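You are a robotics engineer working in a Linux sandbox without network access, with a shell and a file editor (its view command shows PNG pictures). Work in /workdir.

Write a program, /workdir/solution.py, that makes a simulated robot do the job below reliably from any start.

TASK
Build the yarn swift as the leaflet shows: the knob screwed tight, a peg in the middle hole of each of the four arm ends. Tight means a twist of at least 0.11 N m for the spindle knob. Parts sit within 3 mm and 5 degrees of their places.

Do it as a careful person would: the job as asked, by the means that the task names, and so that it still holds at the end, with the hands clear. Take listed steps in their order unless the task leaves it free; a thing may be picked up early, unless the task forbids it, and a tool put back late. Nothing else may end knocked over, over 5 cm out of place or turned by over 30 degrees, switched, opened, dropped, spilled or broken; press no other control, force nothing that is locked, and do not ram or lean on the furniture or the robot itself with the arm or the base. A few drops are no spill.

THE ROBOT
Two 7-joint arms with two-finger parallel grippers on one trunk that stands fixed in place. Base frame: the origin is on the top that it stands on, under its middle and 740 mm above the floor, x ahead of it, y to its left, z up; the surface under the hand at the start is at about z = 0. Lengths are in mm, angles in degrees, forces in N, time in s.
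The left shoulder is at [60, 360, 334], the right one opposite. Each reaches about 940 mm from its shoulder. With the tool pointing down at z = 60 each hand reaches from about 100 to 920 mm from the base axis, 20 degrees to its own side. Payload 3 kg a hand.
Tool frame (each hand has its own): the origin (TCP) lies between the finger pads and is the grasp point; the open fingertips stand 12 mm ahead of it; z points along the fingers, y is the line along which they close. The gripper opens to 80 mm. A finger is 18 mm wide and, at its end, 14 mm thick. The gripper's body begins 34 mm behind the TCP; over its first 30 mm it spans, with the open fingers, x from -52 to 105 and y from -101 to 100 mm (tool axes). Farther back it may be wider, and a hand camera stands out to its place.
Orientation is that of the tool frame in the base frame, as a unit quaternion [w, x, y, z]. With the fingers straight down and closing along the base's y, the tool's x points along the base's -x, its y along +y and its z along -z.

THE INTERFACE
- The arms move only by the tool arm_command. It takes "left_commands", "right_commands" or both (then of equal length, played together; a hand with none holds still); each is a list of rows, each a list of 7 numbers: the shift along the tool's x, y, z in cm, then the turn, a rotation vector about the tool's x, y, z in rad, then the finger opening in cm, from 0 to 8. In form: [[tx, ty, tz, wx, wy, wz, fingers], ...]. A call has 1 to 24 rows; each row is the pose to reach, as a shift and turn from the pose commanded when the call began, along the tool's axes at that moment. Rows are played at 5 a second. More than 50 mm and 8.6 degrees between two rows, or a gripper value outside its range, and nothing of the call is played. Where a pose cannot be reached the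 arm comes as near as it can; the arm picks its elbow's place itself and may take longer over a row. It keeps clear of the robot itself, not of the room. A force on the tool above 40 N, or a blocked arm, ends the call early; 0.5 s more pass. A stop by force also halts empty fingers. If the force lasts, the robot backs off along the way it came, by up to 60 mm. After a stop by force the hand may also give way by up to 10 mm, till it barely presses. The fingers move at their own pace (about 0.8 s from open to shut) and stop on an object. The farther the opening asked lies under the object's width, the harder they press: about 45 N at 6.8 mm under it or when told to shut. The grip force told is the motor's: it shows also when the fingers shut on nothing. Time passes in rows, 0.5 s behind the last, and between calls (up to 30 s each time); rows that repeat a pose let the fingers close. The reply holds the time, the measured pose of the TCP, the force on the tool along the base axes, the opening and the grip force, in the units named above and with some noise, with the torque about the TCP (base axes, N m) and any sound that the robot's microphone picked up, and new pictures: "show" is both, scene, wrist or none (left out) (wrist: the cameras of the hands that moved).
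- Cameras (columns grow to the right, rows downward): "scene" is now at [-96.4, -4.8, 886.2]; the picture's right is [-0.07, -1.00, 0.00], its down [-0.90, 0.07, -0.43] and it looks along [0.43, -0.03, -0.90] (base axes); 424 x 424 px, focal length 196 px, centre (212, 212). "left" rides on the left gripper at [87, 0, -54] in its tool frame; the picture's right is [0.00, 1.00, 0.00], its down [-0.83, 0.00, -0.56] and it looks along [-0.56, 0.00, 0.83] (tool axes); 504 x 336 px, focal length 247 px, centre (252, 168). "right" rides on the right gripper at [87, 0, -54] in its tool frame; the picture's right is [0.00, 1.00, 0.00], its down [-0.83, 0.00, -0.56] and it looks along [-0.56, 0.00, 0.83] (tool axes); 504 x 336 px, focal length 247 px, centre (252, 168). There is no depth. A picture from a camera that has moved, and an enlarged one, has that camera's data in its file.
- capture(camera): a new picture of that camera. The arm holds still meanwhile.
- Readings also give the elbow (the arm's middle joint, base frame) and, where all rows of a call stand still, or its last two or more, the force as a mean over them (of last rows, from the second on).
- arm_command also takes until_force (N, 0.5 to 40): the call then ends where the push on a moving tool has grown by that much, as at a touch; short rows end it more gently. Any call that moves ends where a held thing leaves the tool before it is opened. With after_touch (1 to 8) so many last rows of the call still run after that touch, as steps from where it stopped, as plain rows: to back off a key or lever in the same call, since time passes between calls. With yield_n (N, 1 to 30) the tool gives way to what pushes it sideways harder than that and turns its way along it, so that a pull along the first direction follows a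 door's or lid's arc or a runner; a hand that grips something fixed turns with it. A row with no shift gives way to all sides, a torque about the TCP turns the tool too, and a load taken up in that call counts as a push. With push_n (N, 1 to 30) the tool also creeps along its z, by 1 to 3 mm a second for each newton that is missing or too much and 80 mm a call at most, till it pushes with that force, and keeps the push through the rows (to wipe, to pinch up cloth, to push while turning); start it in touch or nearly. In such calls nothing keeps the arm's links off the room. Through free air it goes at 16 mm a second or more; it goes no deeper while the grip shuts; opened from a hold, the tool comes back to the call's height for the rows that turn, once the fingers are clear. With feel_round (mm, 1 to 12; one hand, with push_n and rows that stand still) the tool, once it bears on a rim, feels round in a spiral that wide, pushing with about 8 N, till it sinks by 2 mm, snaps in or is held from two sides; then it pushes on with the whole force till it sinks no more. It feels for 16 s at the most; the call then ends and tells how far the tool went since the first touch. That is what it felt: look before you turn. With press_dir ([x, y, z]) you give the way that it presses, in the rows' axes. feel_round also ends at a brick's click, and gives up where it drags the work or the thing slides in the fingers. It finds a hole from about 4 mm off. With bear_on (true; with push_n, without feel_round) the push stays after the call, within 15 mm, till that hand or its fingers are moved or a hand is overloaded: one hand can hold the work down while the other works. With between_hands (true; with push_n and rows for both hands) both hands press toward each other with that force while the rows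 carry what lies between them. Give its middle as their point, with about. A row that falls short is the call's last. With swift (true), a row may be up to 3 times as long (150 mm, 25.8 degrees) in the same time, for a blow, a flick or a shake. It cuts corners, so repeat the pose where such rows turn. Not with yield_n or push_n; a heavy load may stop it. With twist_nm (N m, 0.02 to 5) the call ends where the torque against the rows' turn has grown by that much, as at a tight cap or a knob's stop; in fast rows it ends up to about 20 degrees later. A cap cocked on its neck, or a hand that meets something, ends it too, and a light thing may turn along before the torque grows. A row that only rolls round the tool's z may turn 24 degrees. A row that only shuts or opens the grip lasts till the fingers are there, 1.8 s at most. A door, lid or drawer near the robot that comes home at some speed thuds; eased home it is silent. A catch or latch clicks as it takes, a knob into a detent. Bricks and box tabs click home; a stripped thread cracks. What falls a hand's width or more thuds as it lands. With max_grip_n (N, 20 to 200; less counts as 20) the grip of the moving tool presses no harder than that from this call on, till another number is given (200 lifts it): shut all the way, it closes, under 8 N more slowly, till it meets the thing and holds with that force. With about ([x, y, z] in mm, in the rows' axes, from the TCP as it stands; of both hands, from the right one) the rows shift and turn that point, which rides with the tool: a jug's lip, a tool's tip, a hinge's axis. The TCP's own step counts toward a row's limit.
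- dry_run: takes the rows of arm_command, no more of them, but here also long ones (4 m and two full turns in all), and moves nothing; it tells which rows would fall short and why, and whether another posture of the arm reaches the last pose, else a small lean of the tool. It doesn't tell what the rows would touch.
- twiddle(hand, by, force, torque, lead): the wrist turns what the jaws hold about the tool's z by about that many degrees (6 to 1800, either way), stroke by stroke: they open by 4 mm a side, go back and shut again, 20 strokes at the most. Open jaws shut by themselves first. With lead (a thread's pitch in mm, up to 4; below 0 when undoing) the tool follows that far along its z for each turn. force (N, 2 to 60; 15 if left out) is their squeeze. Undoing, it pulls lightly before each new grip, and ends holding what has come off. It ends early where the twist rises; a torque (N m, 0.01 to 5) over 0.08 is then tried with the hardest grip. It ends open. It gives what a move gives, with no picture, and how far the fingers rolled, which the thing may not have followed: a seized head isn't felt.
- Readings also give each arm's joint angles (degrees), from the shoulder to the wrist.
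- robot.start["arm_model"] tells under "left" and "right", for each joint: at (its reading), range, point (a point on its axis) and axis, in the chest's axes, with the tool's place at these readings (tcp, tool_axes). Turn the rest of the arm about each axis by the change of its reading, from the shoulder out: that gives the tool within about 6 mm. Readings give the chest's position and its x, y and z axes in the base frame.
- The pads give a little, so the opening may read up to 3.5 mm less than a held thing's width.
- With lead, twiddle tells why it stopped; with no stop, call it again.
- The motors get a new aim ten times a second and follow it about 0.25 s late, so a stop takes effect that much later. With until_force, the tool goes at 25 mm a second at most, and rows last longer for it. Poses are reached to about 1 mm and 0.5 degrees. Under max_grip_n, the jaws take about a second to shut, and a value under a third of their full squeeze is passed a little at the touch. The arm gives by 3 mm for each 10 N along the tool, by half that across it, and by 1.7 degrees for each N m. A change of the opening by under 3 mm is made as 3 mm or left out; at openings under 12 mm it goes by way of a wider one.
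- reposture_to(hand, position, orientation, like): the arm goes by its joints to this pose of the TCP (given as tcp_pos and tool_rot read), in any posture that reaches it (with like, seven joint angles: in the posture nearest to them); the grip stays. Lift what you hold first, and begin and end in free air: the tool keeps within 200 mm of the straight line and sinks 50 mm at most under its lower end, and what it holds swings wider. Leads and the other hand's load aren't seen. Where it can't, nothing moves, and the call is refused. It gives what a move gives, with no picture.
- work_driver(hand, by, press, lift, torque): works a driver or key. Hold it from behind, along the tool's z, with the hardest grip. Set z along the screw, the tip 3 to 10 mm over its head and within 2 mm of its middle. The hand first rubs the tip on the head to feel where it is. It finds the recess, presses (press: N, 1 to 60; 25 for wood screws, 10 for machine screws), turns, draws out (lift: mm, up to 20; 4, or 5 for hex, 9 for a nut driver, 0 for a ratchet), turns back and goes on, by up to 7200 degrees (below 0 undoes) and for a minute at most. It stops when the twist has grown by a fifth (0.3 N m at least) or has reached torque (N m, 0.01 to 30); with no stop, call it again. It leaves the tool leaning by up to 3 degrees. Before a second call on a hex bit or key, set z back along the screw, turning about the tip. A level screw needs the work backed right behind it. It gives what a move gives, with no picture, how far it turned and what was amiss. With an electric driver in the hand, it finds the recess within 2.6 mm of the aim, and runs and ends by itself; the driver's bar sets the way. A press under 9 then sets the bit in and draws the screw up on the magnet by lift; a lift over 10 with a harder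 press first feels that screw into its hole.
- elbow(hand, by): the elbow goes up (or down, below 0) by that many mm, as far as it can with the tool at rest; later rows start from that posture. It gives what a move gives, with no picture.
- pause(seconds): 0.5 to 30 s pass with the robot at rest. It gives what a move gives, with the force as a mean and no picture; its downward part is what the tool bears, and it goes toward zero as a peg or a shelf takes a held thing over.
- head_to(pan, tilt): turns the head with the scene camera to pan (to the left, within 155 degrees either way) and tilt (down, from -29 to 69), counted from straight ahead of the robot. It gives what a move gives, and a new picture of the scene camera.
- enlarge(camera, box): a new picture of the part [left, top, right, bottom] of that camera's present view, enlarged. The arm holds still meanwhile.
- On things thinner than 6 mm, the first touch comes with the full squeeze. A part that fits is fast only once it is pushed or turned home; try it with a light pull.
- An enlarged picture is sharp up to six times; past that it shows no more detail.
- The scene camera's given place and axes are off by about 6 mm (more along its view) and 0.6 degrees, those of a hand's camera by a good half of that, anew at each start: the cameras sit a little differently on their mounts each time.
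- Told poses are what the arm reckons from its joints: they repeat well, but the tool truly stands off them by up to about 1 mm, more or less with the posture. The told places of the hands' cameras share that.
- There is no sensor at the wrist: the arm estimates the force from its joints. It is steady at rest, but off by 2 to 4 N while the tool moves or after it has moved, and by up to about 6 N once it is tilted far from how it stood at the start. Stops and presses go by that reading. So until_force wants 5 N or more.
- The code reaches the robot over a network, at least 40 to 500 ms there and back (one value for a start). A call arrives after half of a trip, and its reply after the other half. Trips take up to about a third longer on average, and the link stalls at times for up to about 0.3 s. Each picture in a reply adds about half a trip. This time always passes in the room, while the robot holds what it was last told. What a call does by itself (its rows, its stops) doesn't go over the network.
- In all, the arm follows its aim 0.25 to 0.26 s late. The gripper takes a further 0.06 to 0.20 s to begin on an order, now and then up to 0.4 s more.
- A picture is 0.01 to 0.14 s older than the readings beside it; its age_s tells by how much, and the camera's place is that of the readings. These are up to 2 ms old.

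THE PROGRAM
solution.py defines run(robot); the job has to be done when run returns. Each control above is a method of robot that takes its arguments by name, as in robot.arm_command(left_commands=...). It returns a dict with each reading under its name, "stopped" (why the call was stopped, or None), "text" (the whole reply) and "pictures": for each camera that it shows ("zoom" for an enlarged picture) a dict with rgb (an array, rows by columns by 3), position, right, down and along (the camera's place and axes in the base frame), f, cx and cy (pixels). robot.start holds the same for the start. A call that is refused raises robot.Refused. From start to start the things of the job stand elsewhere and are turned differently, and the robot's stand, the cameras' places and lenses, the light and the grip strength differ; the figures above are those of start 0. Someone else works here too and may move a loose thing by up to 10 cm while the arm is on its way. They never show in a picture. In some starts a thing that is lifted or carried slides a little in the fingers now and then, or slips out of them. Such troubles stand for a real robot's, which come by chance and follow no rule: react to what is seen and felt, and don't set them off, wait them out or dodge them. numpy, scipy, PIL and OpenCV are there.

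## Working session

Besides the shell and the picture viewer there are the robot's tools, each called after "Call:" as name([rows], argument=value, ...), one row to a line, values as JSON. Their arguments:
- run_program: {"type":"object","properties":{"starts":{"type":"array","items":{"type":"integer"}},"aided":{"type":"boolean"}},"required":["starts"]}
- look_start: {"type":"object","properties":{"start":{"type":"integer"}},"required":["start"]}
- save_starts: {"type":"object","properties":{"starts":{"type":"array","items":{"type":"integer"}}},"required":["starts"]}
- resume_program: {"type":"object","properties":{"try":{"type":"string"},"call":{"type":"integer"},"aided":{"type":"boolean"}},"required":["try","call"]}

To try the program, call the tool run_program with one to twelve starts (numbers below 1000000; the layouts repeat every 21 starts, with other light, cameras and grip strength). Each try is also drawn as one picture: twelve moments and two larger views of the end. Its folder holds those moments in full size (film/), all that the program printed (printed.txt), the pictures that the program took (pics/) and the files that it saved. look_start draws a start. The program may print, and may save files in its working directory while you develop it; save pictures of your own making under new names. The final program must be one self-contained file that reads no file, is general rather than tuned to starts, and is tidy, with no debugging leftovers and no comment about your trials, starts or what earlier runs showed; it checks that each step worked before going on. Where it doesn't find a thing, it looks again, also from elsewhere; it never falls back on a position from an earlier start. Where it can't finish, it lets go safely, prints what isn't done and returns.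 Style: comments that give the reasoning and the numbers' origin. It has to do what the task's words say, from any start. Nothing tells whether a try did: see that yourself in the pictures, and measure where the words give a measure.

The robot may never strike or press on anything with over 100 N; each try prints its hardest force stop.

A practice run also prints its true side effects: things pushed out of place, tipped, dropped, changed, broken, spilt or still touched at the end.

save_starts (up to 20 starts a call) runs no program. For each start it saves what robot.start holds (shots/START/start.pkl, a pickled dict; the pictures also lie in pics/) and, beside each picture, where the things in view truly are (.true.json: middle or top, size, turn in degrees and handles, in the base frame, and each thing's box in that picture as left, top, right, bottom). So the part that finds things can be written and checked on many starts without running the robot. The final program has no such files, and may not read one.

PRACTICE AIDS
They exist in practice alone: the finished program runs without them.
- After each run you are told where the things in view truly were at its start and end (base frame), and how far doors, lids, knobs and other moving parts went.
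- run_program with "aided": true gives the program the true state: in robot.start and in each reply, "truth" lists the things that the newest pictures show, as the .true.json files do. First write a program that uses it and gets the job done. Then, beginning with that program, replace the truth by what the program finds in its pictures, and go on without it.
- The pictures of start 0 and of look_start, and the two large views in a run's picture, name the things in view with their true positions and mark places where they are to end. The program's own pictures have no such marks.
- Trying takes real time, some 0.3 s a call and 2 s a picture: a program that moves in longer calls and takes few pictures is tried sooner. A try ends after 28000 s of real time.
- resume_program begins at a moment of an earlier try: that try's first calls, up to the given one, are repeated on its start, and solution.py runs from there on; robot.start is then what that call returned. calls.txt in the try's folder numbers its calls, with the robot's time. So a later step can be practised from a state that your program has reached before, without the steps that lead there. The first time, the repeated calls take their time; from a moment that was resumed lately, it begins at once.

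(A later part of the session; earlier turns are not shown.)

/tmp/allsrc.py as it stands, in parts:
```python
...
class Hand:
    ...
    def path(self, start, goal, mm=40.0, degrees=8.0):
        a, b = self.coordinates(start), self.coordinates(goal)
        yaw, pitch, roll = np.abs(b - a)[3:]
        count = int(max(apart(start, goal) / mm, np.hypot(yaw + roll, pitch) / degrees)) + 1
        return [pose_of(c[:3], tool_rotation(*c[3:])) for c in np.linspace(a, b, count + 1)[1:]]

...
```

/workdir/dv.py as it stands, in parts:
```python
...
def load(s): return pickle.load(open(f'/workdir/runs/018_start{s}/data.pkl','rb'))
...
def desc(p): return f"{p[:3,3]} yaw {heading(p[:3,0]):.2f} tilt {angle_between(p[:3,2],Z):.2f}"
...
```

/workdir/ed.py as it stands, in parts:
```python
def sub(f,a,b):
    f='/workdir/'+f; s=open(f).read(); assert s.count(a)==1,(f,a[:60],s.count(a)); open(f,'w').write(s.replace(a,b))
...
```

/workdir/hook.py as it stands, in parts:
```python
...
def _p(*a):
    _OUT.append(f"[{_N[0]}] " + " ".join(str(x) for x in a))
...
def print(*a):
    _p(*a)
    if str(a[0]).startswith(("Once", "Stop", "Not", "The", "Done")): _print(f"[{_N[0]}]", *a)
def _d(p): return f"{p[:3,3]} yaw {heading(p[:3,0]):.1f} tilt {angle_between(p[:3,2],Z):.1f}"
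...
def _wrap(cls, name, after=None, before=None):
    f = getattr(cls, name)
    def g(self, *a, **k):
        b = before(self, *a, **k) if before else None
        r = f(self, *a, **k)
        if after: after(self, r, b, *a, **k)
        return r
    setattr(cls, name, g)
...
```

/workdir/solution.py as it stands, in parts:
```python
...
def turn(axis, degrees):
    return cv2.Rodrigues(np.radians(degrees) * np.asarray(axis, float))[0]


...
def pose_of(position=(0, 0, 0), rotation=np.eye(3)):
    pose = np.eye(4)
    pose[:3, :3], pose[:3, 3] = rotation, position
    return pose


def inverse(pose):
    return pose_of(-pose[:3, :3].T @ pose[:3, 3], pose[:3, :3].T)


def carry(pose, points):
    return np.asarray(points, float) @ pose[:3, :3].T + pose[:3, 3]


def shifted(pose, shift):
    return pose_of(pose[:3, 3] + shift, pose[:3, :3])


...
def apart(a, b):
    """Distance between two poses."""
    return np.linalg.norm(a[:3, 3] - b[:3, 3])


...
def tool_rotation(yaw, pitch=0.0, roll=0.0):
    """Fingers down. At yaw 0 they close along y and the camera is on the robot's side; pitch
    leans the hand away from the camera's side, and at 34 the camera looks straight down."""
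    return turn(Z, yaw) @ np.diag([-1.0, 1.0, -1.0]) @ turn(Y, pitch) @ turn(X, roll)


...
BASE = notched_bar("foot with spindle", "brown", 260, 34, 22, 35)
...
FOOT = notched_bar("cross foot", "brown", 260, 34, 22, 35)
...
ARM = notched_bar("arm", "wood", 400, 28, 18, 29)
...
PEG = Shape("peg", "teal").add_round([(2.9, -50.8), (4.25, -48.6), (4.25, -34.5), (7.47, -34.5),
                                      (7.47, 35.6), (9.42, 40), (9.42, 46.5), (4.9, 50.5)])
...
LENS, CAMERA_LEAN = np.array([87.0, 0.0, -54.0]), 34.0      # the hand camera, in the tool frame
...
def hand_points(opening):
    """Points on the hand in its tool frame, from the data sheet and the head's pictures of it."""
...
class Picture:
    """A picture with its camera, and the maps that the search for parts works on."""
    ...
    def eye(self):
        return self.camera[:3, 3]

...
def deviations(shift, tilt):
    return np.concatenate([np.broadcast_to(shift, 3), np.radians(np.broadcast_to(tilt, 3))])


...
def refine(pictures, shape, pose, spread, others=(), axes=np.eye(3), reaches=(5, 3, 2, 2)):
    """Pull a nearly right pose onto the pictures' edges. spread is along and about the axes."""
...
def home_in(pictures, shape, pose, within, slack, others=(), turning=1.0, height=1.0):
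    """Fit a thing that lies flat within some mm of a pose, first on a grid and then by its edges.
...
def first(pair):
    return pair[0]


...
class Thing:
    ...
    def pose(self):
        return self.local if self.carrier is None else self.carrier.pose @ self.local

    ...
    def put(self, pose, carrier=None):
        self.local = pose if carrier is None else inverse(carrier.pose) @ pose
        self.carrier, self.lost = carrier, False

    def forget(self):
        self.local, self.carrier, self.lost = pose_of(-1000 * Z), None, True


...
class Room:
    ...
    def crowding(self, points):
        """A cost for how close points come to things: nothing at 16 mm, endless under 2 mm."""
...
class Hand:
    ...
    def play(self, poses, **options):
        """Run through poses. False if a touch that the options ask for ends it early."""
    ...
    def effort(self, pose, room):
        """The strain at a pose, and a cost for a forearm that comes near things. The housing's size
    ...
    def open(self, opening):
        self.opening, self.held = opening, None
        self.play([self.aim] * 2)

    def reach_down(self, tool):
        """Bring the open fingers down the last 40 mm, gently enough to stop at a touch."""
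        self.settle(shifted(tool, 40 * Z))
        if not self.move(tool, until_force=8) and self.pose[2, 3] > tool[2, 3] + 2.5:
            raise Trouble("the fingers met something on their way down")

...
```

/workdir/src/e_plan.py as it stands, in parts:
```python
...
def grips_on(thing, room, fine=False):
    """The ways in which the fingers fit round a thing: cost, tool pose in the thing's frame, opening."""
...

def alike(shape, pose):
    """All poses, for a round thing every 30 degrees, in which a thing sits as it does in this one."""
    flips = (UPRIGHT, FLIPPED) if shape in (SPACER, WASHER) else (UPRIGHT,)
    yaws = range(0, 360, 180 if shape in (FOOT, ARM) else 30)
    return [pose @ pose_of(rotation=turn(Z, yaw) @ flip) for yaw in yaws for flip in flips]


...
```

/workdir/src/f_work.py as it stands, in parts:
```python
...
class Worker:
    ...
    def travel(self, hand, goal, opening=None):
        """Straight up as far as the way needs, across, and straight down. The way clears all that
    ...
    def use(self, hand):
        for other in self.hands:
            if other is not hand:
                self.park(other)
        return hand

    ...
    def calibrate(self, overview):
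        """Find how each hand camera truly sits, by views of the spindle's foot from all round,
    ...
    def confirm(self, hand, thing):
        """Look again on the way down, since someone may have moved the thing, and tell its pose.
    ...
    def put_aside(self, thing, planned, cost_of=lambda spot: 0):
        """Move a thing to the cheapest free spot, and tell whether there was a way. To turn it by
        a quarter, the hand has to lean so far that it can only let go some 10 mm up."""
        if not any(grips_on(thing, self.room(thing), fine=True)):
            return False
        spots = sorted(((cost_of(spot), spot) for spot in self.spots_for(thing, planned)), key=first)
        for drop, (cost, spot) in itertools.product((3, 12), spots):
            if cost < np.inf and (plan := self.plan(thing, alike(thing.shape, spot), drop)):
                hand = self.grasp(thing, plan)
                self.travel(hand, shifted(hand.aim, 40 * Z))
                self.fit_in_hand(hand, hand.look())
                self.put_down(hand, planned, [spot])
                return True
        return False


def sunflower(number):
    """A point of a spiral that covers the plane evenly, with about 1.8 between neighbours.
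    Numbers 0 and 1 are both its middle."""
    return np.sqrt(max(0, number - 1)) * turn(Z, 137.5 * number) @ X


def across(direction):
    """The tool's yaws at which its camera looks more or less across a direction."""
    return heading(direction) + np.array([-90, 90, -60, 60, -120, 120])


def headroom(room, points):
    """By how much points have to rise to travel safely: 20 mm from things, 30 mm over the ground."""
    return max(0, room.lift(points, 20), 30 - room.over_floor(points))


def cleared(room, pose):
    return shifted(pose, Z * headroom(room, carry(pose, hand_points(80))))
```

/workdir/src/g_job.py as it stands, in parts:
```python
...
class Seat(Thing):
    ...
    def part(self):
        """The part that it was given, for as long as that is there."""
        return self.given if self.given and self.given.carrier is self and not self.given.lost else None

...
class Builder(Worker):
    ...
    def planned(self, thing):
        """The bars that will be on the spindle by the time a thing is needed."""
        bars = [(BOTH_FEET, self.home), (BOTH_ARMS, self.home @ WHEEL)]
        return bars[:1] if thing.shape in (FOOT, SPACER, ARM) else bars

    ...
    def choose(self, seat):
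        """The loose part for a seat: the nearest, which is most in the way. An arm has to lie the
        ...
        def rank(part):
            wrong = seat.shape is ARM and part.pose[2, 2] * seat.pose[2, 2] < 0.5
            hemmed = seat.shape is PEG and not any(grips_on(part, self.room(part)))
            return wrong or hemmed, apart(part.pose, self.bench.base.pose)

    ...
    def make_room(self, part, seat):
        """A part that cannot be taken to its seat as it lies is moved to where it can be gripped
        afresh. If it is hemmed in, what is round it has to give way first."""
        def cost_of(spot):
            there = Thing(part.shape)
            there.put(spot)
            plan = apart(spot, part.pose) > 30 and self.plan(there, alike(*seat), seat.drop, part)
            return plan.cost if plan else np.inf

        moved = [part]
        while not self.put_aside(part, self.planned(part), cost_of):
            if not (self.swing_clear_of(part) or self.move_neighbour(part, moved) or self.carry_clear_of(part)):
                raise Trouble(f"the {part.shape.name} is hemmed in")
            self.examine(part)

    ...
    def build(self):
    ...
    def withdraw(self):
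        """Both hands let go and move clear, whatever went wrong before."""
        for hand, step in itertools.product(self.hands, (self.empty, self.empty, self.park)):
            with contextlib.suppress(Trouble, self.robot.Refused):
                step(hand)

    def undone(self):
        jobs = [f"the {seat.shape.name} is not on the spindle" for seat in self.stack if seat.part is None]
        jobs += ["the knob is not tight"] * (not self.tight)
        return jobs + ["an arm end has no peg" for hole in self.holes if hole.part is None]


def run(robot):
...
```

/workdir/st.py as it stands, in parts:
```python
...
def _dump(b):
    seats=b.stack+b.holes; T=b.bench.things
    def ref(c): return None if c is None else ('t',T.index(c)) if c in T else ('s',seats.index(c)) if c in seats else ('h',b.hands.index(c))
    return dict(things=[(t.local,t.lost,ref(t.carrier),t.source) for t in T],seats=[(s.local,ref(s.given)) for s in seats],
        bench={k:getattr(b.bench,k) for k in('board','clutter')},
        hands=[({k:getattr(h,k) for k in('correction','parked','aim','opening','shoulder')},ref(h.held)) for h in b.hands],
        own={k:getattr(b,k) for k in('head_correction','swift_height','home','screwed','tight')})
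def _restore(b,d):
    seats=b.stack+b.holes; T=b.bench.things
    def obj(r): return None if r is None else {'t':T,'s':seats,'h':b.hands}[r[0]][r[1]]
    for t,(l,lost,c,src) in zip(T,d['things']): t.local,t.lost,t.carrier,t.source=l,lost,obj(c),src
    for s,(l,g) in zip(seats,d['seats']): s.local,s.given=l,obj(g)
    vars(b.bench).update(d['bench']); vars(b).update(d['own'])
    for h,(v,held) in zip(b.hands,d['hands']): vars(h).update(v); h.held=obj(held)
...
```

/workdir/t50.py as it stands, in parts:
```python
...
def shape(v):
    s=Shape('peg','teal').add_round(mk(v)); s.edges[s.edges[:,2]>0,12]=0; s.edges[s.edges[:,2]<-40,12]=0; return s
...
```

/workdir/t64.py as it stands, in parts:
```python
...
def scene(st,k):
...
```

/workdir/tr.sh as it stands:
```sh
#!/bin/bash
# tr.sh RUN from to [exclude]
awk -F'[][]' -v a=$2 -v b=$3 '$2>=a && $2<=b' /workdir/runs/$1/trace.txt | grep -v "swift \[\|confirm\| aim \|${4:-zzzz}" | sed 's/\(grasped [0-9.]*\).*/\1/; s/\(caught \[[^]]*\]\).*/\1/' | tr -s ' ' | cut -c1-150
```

```bash
cd /workdir && sed -n 1,135p src/a_geom.py && grep -n "def hand_points" -B3 -A28 src/a_geom.py && grep -n "^class Picture" -A32 src/b_vision.py && cat runs/049_start185/pics/012_right.json && cat ed.py
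```

```text
"""Build the yarn swift that the leaflet shows.

The leaflet's order: foot with spindle, cross foot, spacer, washer, arm (notch up), arm (notch
down), washer, knob, four pegs in the middle holes; the arms stand at 45 degrees to the feet.

Every part has a small solid model. Its outline is fitted to the pictures: first to the head's
view of the bench, then from close by before a grip, and once more in the fingers before it is
put on. Grips and paths are chosen against a height map of what is on the bench.
Lengths are in mm, angles in degrees, poses are 4 x 4 matrices in the base frame.
"""
import collections
import contextlib
import functools
import itertools

import cv2
import numpy as np
from scipy import ndimage
from scipy.spatial.transform import Rotation

X, Y, Z = np.eye(3)


class Trouble(Exception):
    """A step failed in a way that a fresh look and another attempt may mend."""


# ---------------------------------------------------------------------------------------------
# Poses
# ---------------------------------------------------------------------------------------------

def turn(axis, degrees):
    return cv2.Rodrigues(np.radians(degrees) * np.asarray(axis, float))[0]


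UPRIGHT, FLIPPED, SIDEWAYS = np.eye(3), turn(X, 180), turn(X, 90)
CROSSWISE = turn(Z, 90) @ FLIPPED      # the upper bar of a joint, against the lower one


def pose_of(position=(0, 0, 0), rotation=np.eye(3)):
    pose = np.eye(4)
    pose[:3, :3], pose[:3, 3] = rotation, position
    return pose


def inverse(pose):
    return pose_of(-pose[:3, :3].T @ pose[:3, 3], pose[:3, :3].T)


def carry(pose, points):
    return np.asarray(points, float) @ pose[:3, :3].T + pose[:3, 3]


def shifted(pose, shift):
    return pose_of(pose[:3, 3] + shift, pose[:3, :3])


def raised(pose, level):
    return shifted(pose, Z * max(0, level - pose[2, 3]))


def swung(pose, point, degrees):
    """The pose turned about the vertical through a point."""
    spin = turn(Z, degrees)
    return pose_of(point + spin @ (pose[:3, 3] - point), spin @ pose[:3, :3])


def unit(vectors):
    return vectors / np.maximum(np.linalg.norm(vectors, axis=-1, keepdims=True), 1e-9)


def wrap(degrees, period=360):
    return (degrees + period / 2) % period - period / 2


def heading(vector):
    return np.degrees(np.arctan2(vector[1], vector[0]))


def angle_between(a, b):
    return np.degrees(np.arccos(np.clip(unit(a) @ unit(b), -1, 1)))


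def rotation_onto(a, b):
    """The least rotation that lays direction a along direction b."""
    return turn(unit(np.cross(a, b)), angle_between(a, b))


def apart(a, b):
    """Distance between two poses."""
    return np.linalg.norm(a[:3, 3] - b[:3, 3])


def turned_by(a, b):
    """Angle between two poses."""
    return np.degrees(Rotation.from_matrix(a[:3, :3].T @ b[:3, :3]).magnitude())


def tool_rotation(yaw, pitch=0.0, roll=0.0):
    """Fingers down. At yaw 0 they close along y and the camera is on the robot's side; pitch
    leans the hand away from the camera's side, and at 34 the camera looks straight down."""
    return turn(Z, yaw) @ np.diag([-1.0, 1.0, -1.0]) @ turn(Y, pitch) @ turn(X, roll)


def tool_angles(pose):
    """Yaw, pitch and roll of a tool pose, as tool_rotation takes them."""
    upright = pose[:3, :3] @ np.diag([-1.0, 1.0, -1.0])
    yaw, pitch, roll = Rotation.from_matrix(upright).as_euler("ZYX", degrees=True)
    return np.array([yaw, pitch, -roll])


def steps(low, high, spacing):
    """Middles of equal steps, at most spacing long, from low to high."""
    count = max(1, int(np.ceil(abs(high - low) / spacing)))
    return low + (high - low) * (np.arange(count) + 0.5) / count


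# ---------------------------------------------------------------------------------------------
# Solid models
# ---------------------------------------------------------------------------------------------

class Shape:
    """A rigid thing: convex solids (what it hides), edge samples (its outline in a picture) and
    skin samples (its colour in a picture and the room that it takes)."""

    def __init__(self, name, colour=None):
        self.name, self.colour = name, colour
        self.solids = []                   # rows of outward normal and offset
        self.edges = np.zeros((0, 15))     # point, tangent, both faces' normals, sharp, trust, length
        self.skin = np.zeros((0, 6))       # point, normal

    def add_edges(self, points, tangents, near, far, length, sharp=True):
        columns = [np.broadcast_to(v, points.shape) for v in (points, tangents, near, far)]
        rows = np.hstack(columns + [np.tile([float(sharp), 1.0, length], (len(points), 1))])
        self.edges = np.vstack([self.edges, rows])
310-
311-
312-@functools.cache
313:def hand_points(opening):
314-    """Points on the hand in its tool frame, from the data sheet and the head's pictures of it."""
315-    hand = Shape("hand")
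316-    for low, high in finger_boxes(opening):
317-        hand.add_box(low, high, spacing=5)
318-    hand.add_box((-18, -103, -44), (18, 103, -34), spacing=6)      # palm
319-    hand.add_box((-27, -103, -56), (27, 103, -44), spacing=7)
320-    hand.add_box((-33, -103, -112), (33, 103, -56), spacing=10)
321-    hand.add_box((-55, -16, -88), (-29, 16, -45), spacing=7)       # plug housing
322-    hand.add_box((29, -15, -106), (76, 15, -70), spacing=8)        # camera stalk
323-    hand.add_box((-55, -55, -260), (55, 55, -112), spacing=25)     # wrist
324-    camera = Shape("camera").add_box((-16, -15, -30), (16, 15, 0), spacing=6)
325-    lens = pose_of(LENS, turn(Y, -CAMERA_LEAN))
326-    return np.unique(np.vstack([hand.skin[:, :3], carry(lens, camera.skin[:, :3])]), axis=0)
61:class Picture:
62-    """A picture with its camera, and the maps that the search for parts works on."""
63-
64-    def __init__(self, shot, correction=np.eye(4), tool=None, opening=0.0):
65-        self.rgb = np.asarray(shot["rgb"], np.float32)
66-        self.f, self.centre = shot["f"], np.array([shot["cx"], shot["cy"]]) - 0.5
67-        axes = np.column_stack([shot["right"], shot["down"], shot["along"]])
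68-        self.told = pose_of(shot["position"], Rotation.from_matrix(axes).as_matrix())
69-        self.camera = self.told @ correction
70-        self.maps = {}
71-        # Pixels that tell nothing about the bench: the frame's border and the hand's own fingers.
72-        self.frame = np.pad(np.ones(np.subtract(self.rgb.shape[:2], 6), np.uint8), 3)
73-        self.open = self.frame.copy()
74-        self.fingers = [(Shape("finger").add_box(np.subtract(low, 2), np.add(high, 2), 50), tool)
75-                        for low, high in finger_boxes(opening) if tool is not None]
76-        for finger, _ in self.fingers:
77-            pixels = np.rint(self.project(carry(tool, finger.skin[:, :3]))[0]).astype(np.int32)
78-            cv2.fillConvexPoly(self.open, cv2.convexHull(pixels), 0)
79-
80-    @property
81-    def eye(self):
82-        return self.camera[:3, 3]
83-
84-    def project(self, points):
85-        """Pixels and depths of points."""
86-        local = (points - self.eye) @ self.camera[:3, :3]
87-        depth = np.maximum(local[..., 2], 1.0)
88-        return self.centre + self.f * local[..., :2] / depth[..., None], depth
89-
90-    def back_project(self, pixels, height):
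91-        rays = np.column_stack([(pixels - self.centre) / self.f, np.ones(len(pixels))])
92-        rays = rays @ self.camera[:3, :3].T
93-        return self.eye + rays * ((height - self.eye[2]) / np.minimum(rays[:, 2], -1e-3))[:, None]
{"position": [508.4, -7.9, 246.6], "right": [-0.0019, 1.0, -0.0027], "down": [1.0, 0.0019, 0.0088], "along": [0.0088, -0.0027, -1.0], "f": 246.6, "cx": 252.0, "cy": 168.0, "age_s": 0.042}def sub(f,a,b):
    f='/workdir/'+f; s=open(f).read(); assert s.count(a)==1,(f,a[:60],s.count(a)); open(f,'w').write(s.replace(a,b))
def between(f,a,b,new):
    f='/workdir/'+f; s=open(f).read(); assert s.count(a)==1,(f,a,s.count(a)); i=s.index(a); j=s.index(b,i) if b else len(s); open(f,'w').write(s[:i]+new+s[j:])
```

```bash
cd /workdir && sed -n 225,311p src/a_geom.py && grep -n "^def calibrate" -A32 src/b_vision.py; sed -n 322,346p runs/049_start185/calls.txt | tr '\n' ';'
```

```text
def notched_bar(name, colour, length, width, height, notch):
    """A bar along x with its half-lap notch on top; the origin is its middle."""
    l, w, h, n = length / 2, width / 2, height / 2, notch / 2
    bar = Shape(name, colour)
    bar.add_box((-l, -w, -h), (-n, w, h)).add_box((n, -w, -h), (l, w, h))
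    bar.add_box((-n - 1, -w, -h), (n + 1, w, 0))
    bar.add_prism([(-l, -h), (l, -h), (l, h), (n, h), (n, 0), (-n, 0), (-n, h), (-l, h)], width)
    # The notch's corners are rounded off, so that they show up to a millimetre off.
    bar.edges[np.abs(np.abs(bar.edges[:, 0]) - n) < 0.01, 13] = 0.15
    # The long edges say nothing about where along its length the bar lies.
    bar.edges[(np.abs(bar.edges[:, 3]) > 0.99) & (np.abs(bar.edges[:, 1]) > w - 0.01), 14] *= 0.3
    return bar


def crossed(lower, upper):
    """Two bars in their half-lap joint, as one thing."""
    def turned(rows, vectors):
        head = rows[:, :3 * vectors].reshape(-1, 3) @ CROSSWISE.T
        return np.hstack([head.reshape(len(rows), -1), rows[:, 3 * vectors:]])

    both = Shape(lower.name, lower.colour)
    both.edges = np.vstack([lower.edges, turned(upper.edges, 4)])
    both.skin = np.vstack([lower.skin, turned(upper.skin, 2)])
    both.solids = lower.solids + [turned(planes, 1) for planes in upper.solids]
    return both


def block(name, colour, length, width, height, spacing):
    l, w, h = length / 2, width / 2, height / 2
    box = Shape(name, colour).add_box((-l, -w, -h), (l, w, h), spacing)
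    return box.add_prism([(-l, -h), (l, -h), (l, h), (-l, h)], width)


# The kit's sizes, measured in close pictures and between the fingers.
BASE = notched_bar("foot with spindle", "brown", 260, 34, 22, 35)
BASE.add_round([(4, 0), (4, 99), (3, 100)])
FOOT = notched_bar("cross foot", "brown", 260, 34, 22, 35)
FOOT.add_hole(0, 0, 4.5, Z).add_hole(0, -11, 4.5, -Z)
ARM = notched_bar("arm", "wood", 400, 28, 18, 29)
ARM.add_hole(0, 0, 4.5, Z).add_hole(0, -9, 4.5, -Z)
for _x, _up in itertools.product((-185, -155, -125, 125, 155, 185), (-1, 1)):
    ARM.add_hole(_x, 9 * _up, 4.8, _up * Z)
BOTH_FEET, BOTH_ARMS = crossed(BASE, FOOT), crossed(ARM, ARM)
SPACER = Shape("spacer", "brown").add_round([(15.85, -20), (15.85, 20)])
SPACER.add_hole(0, 20, 4.4, Z).add_hole(0, -20, 4.4, -Z)
WASHER = Shape("washer", "white").add_round([(19, -4), (19, 4)])
WASHER.edges[:, 12] = 0      # white on white, its rims show only against the background
WASHER.add_hole(0, 4, 4.4, Z).add_hole(0, -4, 4.4, -Z)
KNOB = Shape("knob", "black").add_round([(16, 7.5), (14.5, 9.2), (11, 10.4), (5.5, 11.2)])
KNOB.edges[:, 12] = 0      # its dome is smooth
KNOB.add_round([(17, -4), (17, 7.5)], sides=10)
KNOB.add_round([(9, -10.5), (9, -4)]).add_hole(0, -10.5, 4, -Z)
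PEG = Shape("peg", "teal").add_round([(2.9, -50.8), (4.25, -48.6), (4.25, -34.5), (7.47, -34.5),
                                      (7.47, 35.6), (9.42, 40), (9.42, 46.5), (4.9, 50.5)])
PEG.edges[np.abs(PEG.edges[:, 2]) > 35, 12] = 0      # its ends are smoothly rounded
BOARD = block("board", "plain", 880, 300, 11, spacing=20)
RACK = block("peg rack", "wood", 226, 30, 20, spacing=4)
LEAFLET = block("leaflet", "plain", 420, 3, 304, spacing=6)      # the panel of its stand
BOARD_TOP, TENON = 11.0, 16.0      # the tenon is the thin end of a peg

# How a thing can lie: its rotation, the height of its middle over the ground, and after how much
# of a turn about the vertical it looks the same (0: always). The usual way comes first.
RESTS = {
    RACK: [(UPRIGHT, 10, 180)],
    LEAFLET: [(turn(X, 29.5), 133, 360)],
    BASE: [(UPRIGHT, 11, 180)],
    FOOT: [(FLIPPED, 11, 180), (UPRIGHT, 11, 180), (SIDEWAYS, 17, 360)],
    ARM: [(UPRIGHT, 9, 180), (FLIPPED, 9, 180), (SIDEWAYS, 14, 360)],
    SPACER: [(UPRIGHT, 20, 0), (SIDEWAYS, 16, 180)],
    WASHER: [(UPRIGHT, 4, 0)],
    KNOB: [(UPRIGHT, 10.5, 36), (SIDEWAYS, 16.2, 360), (FLIPPED, 10.5, 36)],
    PEG: [(UPRIGHT, 54.5, 0), (SIDEWAYS, 8.5, 360)],      # upright, it stands in the rack
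}


LENS, CAMERA_LEAN = np.array([87.0, 0.0, -54.0]), 34.0      # the hand camera, in the tool frame


def finger_boxes(opening):
    """Corners of the boxes that hold the two fingers, in the tool frame."""
    for sign in (-1, 1):
        for x, near, far, back, front in ((9, 0, 14, -6, 12), (10, 4, 21, -20, -6),
                                          (11, 8, 28, -34, -20)):
            low, high = sorted((sign * (opening / 2 + near), sign * (opening / 2 + far)))
            yield (-x, low, back), (x, high, front)


271:def calibrate(pictures, shape, poses):
272-    """How a hand camera truly sits on its mount, from views of one thing at rest; poses are that
273-    thing's poses as each view has it. Returns the correction and the thing's pose."""
274-    # The data sheet gives 3 to 4 mm and 0.35 degrees for the mount; these priors are twice that.
275-    spread = np.concatenate([deviations((30, 30, 2), (0.3, 0.3, 5)), deviations(7, 0.7)])
276-    pose, correction, drift = poses[0], np.eye(4), np.zeros(12)
277-    for round_, reach in enumerate((20, 6, 3, 2, 2, 2)):
278-        columns = []
279-        for picture, own in zip(pictures, poses):
280-            if round_:
281-                points, rates, offsets, clear = edge_equations(picture, shape, pose, (), reach)
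282-            else:
283-                # The first step goes by the separate fits, since the views are still far apart.
284-                seen, rates, offsets, clear = edge_equations(picture, shape, own, (), 2)
285-                points = carry(pose @ inverse(own), seen)
286-                offsets = offsets + np.einsum("ij,ij->i", rates, seen - points)
287-            axes = picture.camera[:3, :3]
288-            jacobian = np.hstack([rates, np.cross(points - pose[:3, 3], rates), -rates @ axes,
289-                                  -np.cross(points - picture.eye, rates) @ axes])
290-            columns.append((jacobian, offsets, clear))
291-        jacobian, offsets, clear = (np.concatenate(column) for column in zip(*columns))
292-        step = solve(jacobian, offsets, clear, reach, spread * np.sqrt(len(pictures)), drift)
293-        pose, drift = nudged(pose, step[:6]), drift + step
294-        correction = correction @ nudged(np.eye(4), step[6:])
295-        for picture in pictures:
296-            picture.camera = picture.told @ correction
297-    return correction, pose
298-
299-
300-def match(picture, shape, rotation, spots, slack, others=(), count=110, by_colour=True):
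301-    """How well the thing would fit the picture at each of the spots, from 0 to 1, if it may be
302-    off by about slack mm. The spots must be close enough together to share one outline."""
303-    middle = spots.mean(axis=0)
322 491.7 s arm_command;323 492.5 s arm_command;324 494.7 s arm_command;325 496.1 s arm_command;326 497.3 s arm_command;327 498.5 s arm_command;328 500.6 s arm_command;329 504.0 s arm_command;330 504.8 s arm_command;331 505.8 s arm_command;332 506.6 s arm_command;333 509.1 s arm_command;334 509.9 s arm_command;335 515.6 s arm_command;336 518.2 s arm_command;337 519.3 s head_to;338 519.4 s enlarge;339 519.5 s enlarge;340 519.6 s enlarge;341 531.8 s arm_command;342 533.4 s arm_command;343 535.2 s arm_command;344 536.0 s arm_command;345 540.6 s arm_command;346 541.4 s arm_command;
```

```bash
cd /workdir && cp -r src src_049 && python3 - <<'E'
from ed import *
sub('src/e_plan.py','''def alike(shape, pose):''','''def pushes_on(bar, face):
    """Ways to tip a bar off its narrow side so that a face comes up: the tool's poses, and the bar's
    pose afterwards. The fingers, 50 mm apart, push that face 6 mm under its top and rise with it,
    so that it turns about its far lower edge and does not slide. Past 33 degrees it falls by itself."""
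    _, tall, thick = bar.shape.skin[:, :3].max(axis=0)
    top = bar.pose[:3, 1] * np.sign(bar.pose[2, 1])
    edge = pose_of(bar.position - thick * face - tall * top, np.column_stack([np.cross(top, face), -face, top]))
    tipped = edge @ pose_of(rotation=turn(X, -90)) @ inverse(edge) @ bar.pose
    for along, yaw, lean in itertools.product((0, 60, -60), (90, -90), (0, 25)):
        touch, rotation = np.array([along, -2 * thick, 2 * tall - 6]), turn(X, lean) @ tool_rotation(yaw)
        way = [touch - 8 * Y] + [turn(X, -angle) @ touch for angle in range(0, 50, 5)]
        corner = turn(X, lean) @ (9 * Y - 12 * Z)      # of the fingertip, from the TCP
        yield abs(along) / 6, [edge @ pose_of(point - corner, rotation) for point in way], tipped


def alike(shape, pose):''')
sub('src/e_plan.py','''"""Ways to tip a bar off its narrow side so that a face comes up: the tool's poses, and the bar's
    pose afterwards. The fingers, 50 mm apart, push that face 6 mm under its top and rise with it,
    so that it turns about its far lower edge and does not slide. Past 33 degrees it falls by itself."""''',
'''"""The ways to tip a bar off its narrow side so that a face comes up: cost, tool poses, and the
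    bar's pose afterwards. The open fingers push that face 6 mm under its top and rise with it, so
    that it turns about its far lower edge and does not slide. Past 33 degrees it goes by itself."""''')
sub('src/f_work.py','''                return True
        return False


def sunflower''','''                return True
        return False

    def tip_over(self, bar, goal):
        """Lay a bar that has landed on its narrow side flat, the same way up as at its goal, and tell
        whether there was a way. A grip cannot do that: one finger would end up under it."""
        if bar.shape not in (FOOT, ARM) or abs(bar.pose[2, 2]) > 0.5:
            return False
        room, opening = self.room(bar), 50      # a finger on each side of the notch
        ways = [(cost + max(room.crowding(carry(tool, hand_points(opening))) for tool in tools)
                 + hand.effort(tools[0], room), hand, tools, tipped)
                for cost, tools, tipped in pushes_on(bar, bar.pose[:3, 2] * np.sign(goal[2, 2])) for hand in self.hands]
        cost, hand, tools, tipped = min(ways, key=first)
        if cost < np.inf:
            self.travel(self.use(hand), shifted(tools[0], 45 * Z), opening)
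            self.confirm(hand, bar)
            hand.reach_down(tools[0])
            hand.play(tools, until_force=10)
            bar.put(tipped)
            self.bench.mirages.clear()
        return cost < np.inf


def sunflower''')
sub('src/g_job.py','''        while not self.put_aside(part, self.planned(part), cost_of):''','''        while not (self.tip_over(part, seat.pose) or self.put_aside(part, self.planned(part), cost_of)):''')
sub('src/g_job.py','''        """A part that cannot be taken to its seat as it lies is moved to where it can be gripped
        afresh. If it is hemmed in, what is round it has to give way first."""''','''        """A part that cannot be taken to its seat as it lies is tipped, or moved to where it can be
        gripped afresh. If it is hemmed in, what is round it has to give way first."""''')
sub('src/g_job.py','''            wrong = seat.shape is ARM and part.pose[2, 2] * seat.pose[2, 2] < 0.5
            hemmed = seat.shape is PEG and not any(grips_on(part, self.room(part)))
            return wrong or hemmed, apart(part.pose, self.bench.base.pose)''','''            quarter_turns = round(1 - part.pose[2, 2] * seat.pose[2, 2]) if seat.shape is ARM else 0
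            hemmed = seat.shape is PEG and not any(grips_on(part, self.room(part)))
            return quarter_turns, hemmed, apart(part.pose, self.bench.base.pose)''')
E
cat > t71.py <<'E'
"""state of 049_start185 after the slip, for a resume"""
from t64 import *
import glob
exec(open('st.py').read().split("STATE='''")[1].split("'''")[0])
def pic(f,corr=np.eye(4)):
    d=json.load(open(f[:-3]+'json')); d['rgb']=np.array(Image.open(f).convert('RGB'))
    cam=pose_of(d['position'],Rotation.from_matrix(np.column_stack([d['right'],d['down'],d['along']])).as_matrix())
    along=turn(Y,-CAMERA_LEAN)@Z
    tool=cam@inverse(pose_of(LENS,np.column_stack([Y,np.cross(along,Y),along])))
    return Picture(d,corr,tool,80)
if __name__=='__main__':
    b=scene(17,4); B=b.bench
    for h,ns in zip(b.hands,((12,14,17,19,22,24,27),(33,35,38,40,43,45,48))):
        P=[pic(f'runs/049_start185/pics/{n:03d}_{h.side}.png') for n in ns]
        poses=[refine([p],BASE,home_in([p],BASE,B.base.pose,12,2.5,height=5),deviations(10,3)) for p in P]
        h.correction,pose=calibrate(P,BASE,poses); print(desc(pose),h.correction[:3,3])
        h.parked=True
    b.choose(b.stack[4]).forget()
    d=_dump(b)
    for v,_ in d['hands']: v.pop('aim')
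    st=pickle.load(open('shots/185/start.pkl','rb'))
    for (v,_),h in zip(d['hands'],b.hands): v['shoulder']=np.add(st["chest position"], st["arm_model"][h.side]["point"][0])
    pickle.dump((d,st['arm_model']),open('/tmp/s185.pkl','wb'))
E
cat > mk185.py <<'E'
import base64,zlib,subprocess,sys,os
subprocess.run(['./build.sh',''])
STATE=open('st.py').read().split("STATE='''")[1].split("'''")[0]
blob=base64.b64encode(zlib.compress(open('/tmp/s185.pkl','rb').read())).decode()
s=open('solution.py').read()+STATE+f'''
import base64 as _b, zlib as _z
def _run(robot):
    d,model=_pk.loads(_z.decompress(_b.b64decode({blob!r})))
    robot.start=dict(robot.start,arm_model=model)
    b=Builder(robot); _restore(b,d)
    try: exec({sys.argv[1]!r},dict(globals(),b=b))
    except Trouble as t: print(f"Stopped: {{t}}.")
    b.withdraw(); print("Done; undone:",b.undone())
'''
open('solution.py','w').write(s)
E
cat >> hook.py <<'E'
_wrap(Worker, "tip_over", lambda s, r, b, t, g: _p("  tip", r, _d(b), "->", _d(t.pose)), lambda s, t, g: t.pose)
E
python3 t71.py && python3 mk185.py 'b.survey(); b.persist(b.view_swift, b.wheel.position); b.persist(b.stack_up, b.stack[4])'; awk 'length>120' src/*.py
```

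```text
[515.22 -20.08  21.63] yaw 89.97 tilt 0.12 [ 0.38 -3.34  5.79]
[515.47 -21.37  22.55] yaw 90.02 tilt 0.32 [ 2.61 -2.35 -0.91]
{}
2458 solution.py
```

Call:
resume_program(try="049_start185", call=336)

```text
start 185: the program ran to its end; ended at 937 s after 347 calls; force stops 0; side effects: none; picture: runs/051_start185/film.png
truly, at the start (base frame, mm): cross foot middle [410.0, -315.0, 22.0], turned 90.0 degrees; swift spacer middle [515.0, -230.0, 31.0], turned 90.0 degrees; swift arm middle [585.0, -207.0, 20.0], turned -93.0 degrees; nylon washer middle [515.0, -310.0, 15.0], turned 90.0 degrees; swift arm middle [620.0, 216.0, 20.0], turned 90.0 degrees; nylon washer middle [349.0, 348.0, 10.0], turned 129.0 degrees; yarn peg middle [415.0, 170.0, 66.0], turned 90.0 degrees; yarn peg middle [415.0, 228.0, 66.0], turned 90.0 degrees; yarn peg middle [415.0, 286.0, 66.0], turned 90.0 degrees; yarn peg middle [415.0, 344.0, 66.0], turned 90.0 degrees; spindle knob middle [470.0, 270.0, 22.0], turned -14.0 degrees; swift foot with spindle middle [515.0, -20.0, 67.0], turned 90.0 degrees; grey project board middle [515.0, -20.0, 16.0], turned 90.0 degrees; orange t-shirt middle [339.0, 569.0, 31.0], its own corners (two of the hem, then the upper outer ends) [[327.0, 601.0, 9.0], [320.0, 575.0, 1.0], [252.0, 511.0, 1.0], [438.0, 596.0, 2.0]], the middle of its top edge [355.0, 525.0, 2.0], 22% lying open; yarn swift leaflet middle [178.0, -27.0, 133.0], turned 93.0 degrees
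truly, at the end (base frame, mm): cross foot middle [515.0, -22.0, 22.0], turned -180.0 degrees; swift spacer middle [515.0, -22.0, 53.0], turned 150.0 degrees; swift arm middle [514.0, -22.0, 90.0], turned -45.0 degrees; nylon washer middle [515.0, -23.0, 77.0], turned 69.0 degrees; swift arm middle [652.0, 129.0, 30.0], turned 76.0 degrees; nylon washer middle [348.0, 348.0, 10.0], turned 129.0 degrees; yarn peg middle [415.0, 170.0, 66.0], turned 90.0 degrees; yarn peg middle [415.0, 228.0, 66.0], turned 90.0 degrees; yarn peg middle [415.0, 286.0, 66.0], turned 90.0 degrees; yarn peg middle [415.0, 344.0, 66.0], turned 90.0 degrees; spindle knob middle [470.0, 270.0, 22.0], turned -14.0 degrees; orange t-shirt middle [339.0, 569.0, 31.0], its own corners (two of the hem, then the upper outer ends) [[327.0, 601.0, 9.0], [320.0, 575.0, 1.0], [252.0, 511.0, 1.0], [438.0, 596.0, 2.0]], the middle of its top edge [355.0, 525.0, 2.0], 22% lying open
[10] Once more: the arm is not where it was.
[14] Once more: the arm is not where it was.
[27] Once more: the arm could not be taken as it lay.
[32] Once more: the arm is not where it was.
[52] Once more: the arm is hemmed in.
[70] Once more: the arm is hemmed in.
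[90] Once more: the arm is hemmed in.
[108] Once more: the arm is hemmed in.
[129] Once more: the arm is hemmed in.
[147] Once more: the arm is hemmed in.
[165] Once more: the arm is hemmed in.
[185] Once more: the arm is hemmed in.
[204] Once more: the arm is hemmed in.
[223] Once more: the arm is hemmed in.
[242] Once more: the arm is hemmed in.
[263] Once more: the arm is hemmed in.
[284] Once more: the arm is hemmed in.
[305] Once more: the arm is hemmed in.
[326] Once more: the arm is hemmed in.
[347] Once more: the arm is hemmed in.
[347] Stopped: a step has failed twenty times.
[347] Done; undone: ['the arm is not on the spindle', 'the washer is not on the spindle', 'the knob is not on the spindle', 'the knob is not tight', 'an arm end has no peg', 'an arm end has no peg', 'an arm end has no peg', 'an arm end has no peg']
calls 347 cpu 145
```

```bash
cd /workdir; ./tr.sh 051_start185 0 72; ls runs/051_start185/pics/*.png | xargs -n1 basename | head -24 | tr '\n' ' '; python3 -c "
from PIL import Image, ImageDraw
import glob,os
fs=[f for f in sorted(glob.glob('runs/051_start185/pics/*.png')) if 'left' in f or 'right' in f][5:17]
W=Image.new('RGB',(1512,336*4))
for i,n in enumerate(fs):
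    m=Image.open(n).convert('RGB').resize((504,336))
    ImageDraw.Draw(m).text((5,5),os.path.basename(n),fill=(255,255,0))
    W.paste(m,((i%3)*504,(i//3)*336))
W.save('/tmp/p185.png')
"
```

```text
[4] survey lost: []
[10] Once more: the arm is not where it was.
[14] Once more: the arm is not where it was.
[18] examine arm [630.8 133.9 37.1] yaw -103.7 tilt 71.9 moved [-4. 0.9 13. ] lost []
[27] tip True [630.8 133.9 37.1] yaw -103.7 tilt 71.9 -> [608.1 139.6 39.5] yaw -103.7 tilt 161.2
[27] Once more: the arm could not be taken as it lay.
[32] Once more: the arm is not where it was.
[36] examine arm [652.2 127.2 30.7] yaw 75.6 tilt 6.8 moved [-2.9 1.1 11.6] lost []
[36] tip False [652.2 127.2 30.7] yaw 75.6 tilt 6.8 -> [652.2 127.2 30.7] yaw 75.6 tilt 6.8
[38] plan? left cost 5.6 open 40 pick [640.1 205. 29. -89.9 34. -0. ] place [ 476. -61.3 99. -134.7 34. -0. ]
[42] plan? right cost 8.4 open 40 pick [ 419.9 -245. 29. 90.1 34. 0. ] place [553.4 16.9 99. 45.3 34. 0. ]
[44] plan? right cost 7.0 open 40 pick [ 555. -299.9 28.7 0.1 26. -0. ] place [553.4 16.9 98.7 45.3 26. 0. ]
[46] plan? right cost 6.9 open 40 pick [ 555. -379.9 28.7 0.1 26. -0. ] place [553.4 16.9 98.7 45.3 26. 0. ]
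[48] plan? left cost 6.4 open 40 pick [570.1 165. 29. -89.9 34. -0. ] place [ 476. -61.3 99. -134.7 34. -0. ]
[52] plan? left cost 11.8 open 40 pick [ 532. -210. 26.3 0.1 2. -0. ] place [ 492.2 -44.9 96.3 -134.7 2. -0. ]
[52] Once more: the arm is hemmed in.
[56] examine arm [652.1 127.3 30.8] yaw 75.6 tilt 6.9 moved [-0.2 0.1 0.1] lost []
[56] tip False [652.1 127.3 30.8] yaw 75.6 tilt 6.9 -> [652.1 127.3 30.8] yaw 75.6 tilt 6.9
[58] plan? left cost 5.6 open 40 pick [640.1 205. 29. -89.9 34. -0. ] place [ 476. -61.3 99. -134.7 34. -0. ]
[62] plan? right cost 8.4 open 40 pick [ 419.9 -245. 29. 90.1 34. 0. ] place [553.4 16.9 99. 45.3 34. 0. ]
[64] plan? right cost 7.0 open 40 pick [ 555. -299.9 28.7 0.1 26. -0. ] place [553.4 16.9 98.7 45.3 26. 0. ]
[66] plan? right cost 6.9 open 40 pick [ 555. -379.9 28.7 0.1 26. -0. ] place [553.4 16.9 98.7 45.3 26. 0. ]
[68] plan? left cost 6.4 open 40 pick [570.1 165. 29. -89.9 34. -0. ] place [ 476. -61.3 99. -134.7 34. -0. ]
[70] plan? left cost 7.2 open 40 pick [ 468. -210. 26.3 -179.9 2. 0. ] place [ 492.2 -44.9 96.3 -134.7 2. -0. ]
[70] Once more: the arm is hemmed in.
379_scene.png 380_zoom.png 381_zoom.png 382_zoom.png 384_right.png 386_right.png 388_right.png 391_right.png 393_right.png 395_right.png 397_right.png 403_left.png 410_left.png 412_left.png 415_left.png 417_left.png 435_left.png 437_left.png 454_left.png 456_left.png 474_left.png 476_left.png 493_left.png 496_left.png xargs: basename: terminated by signal 13
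```

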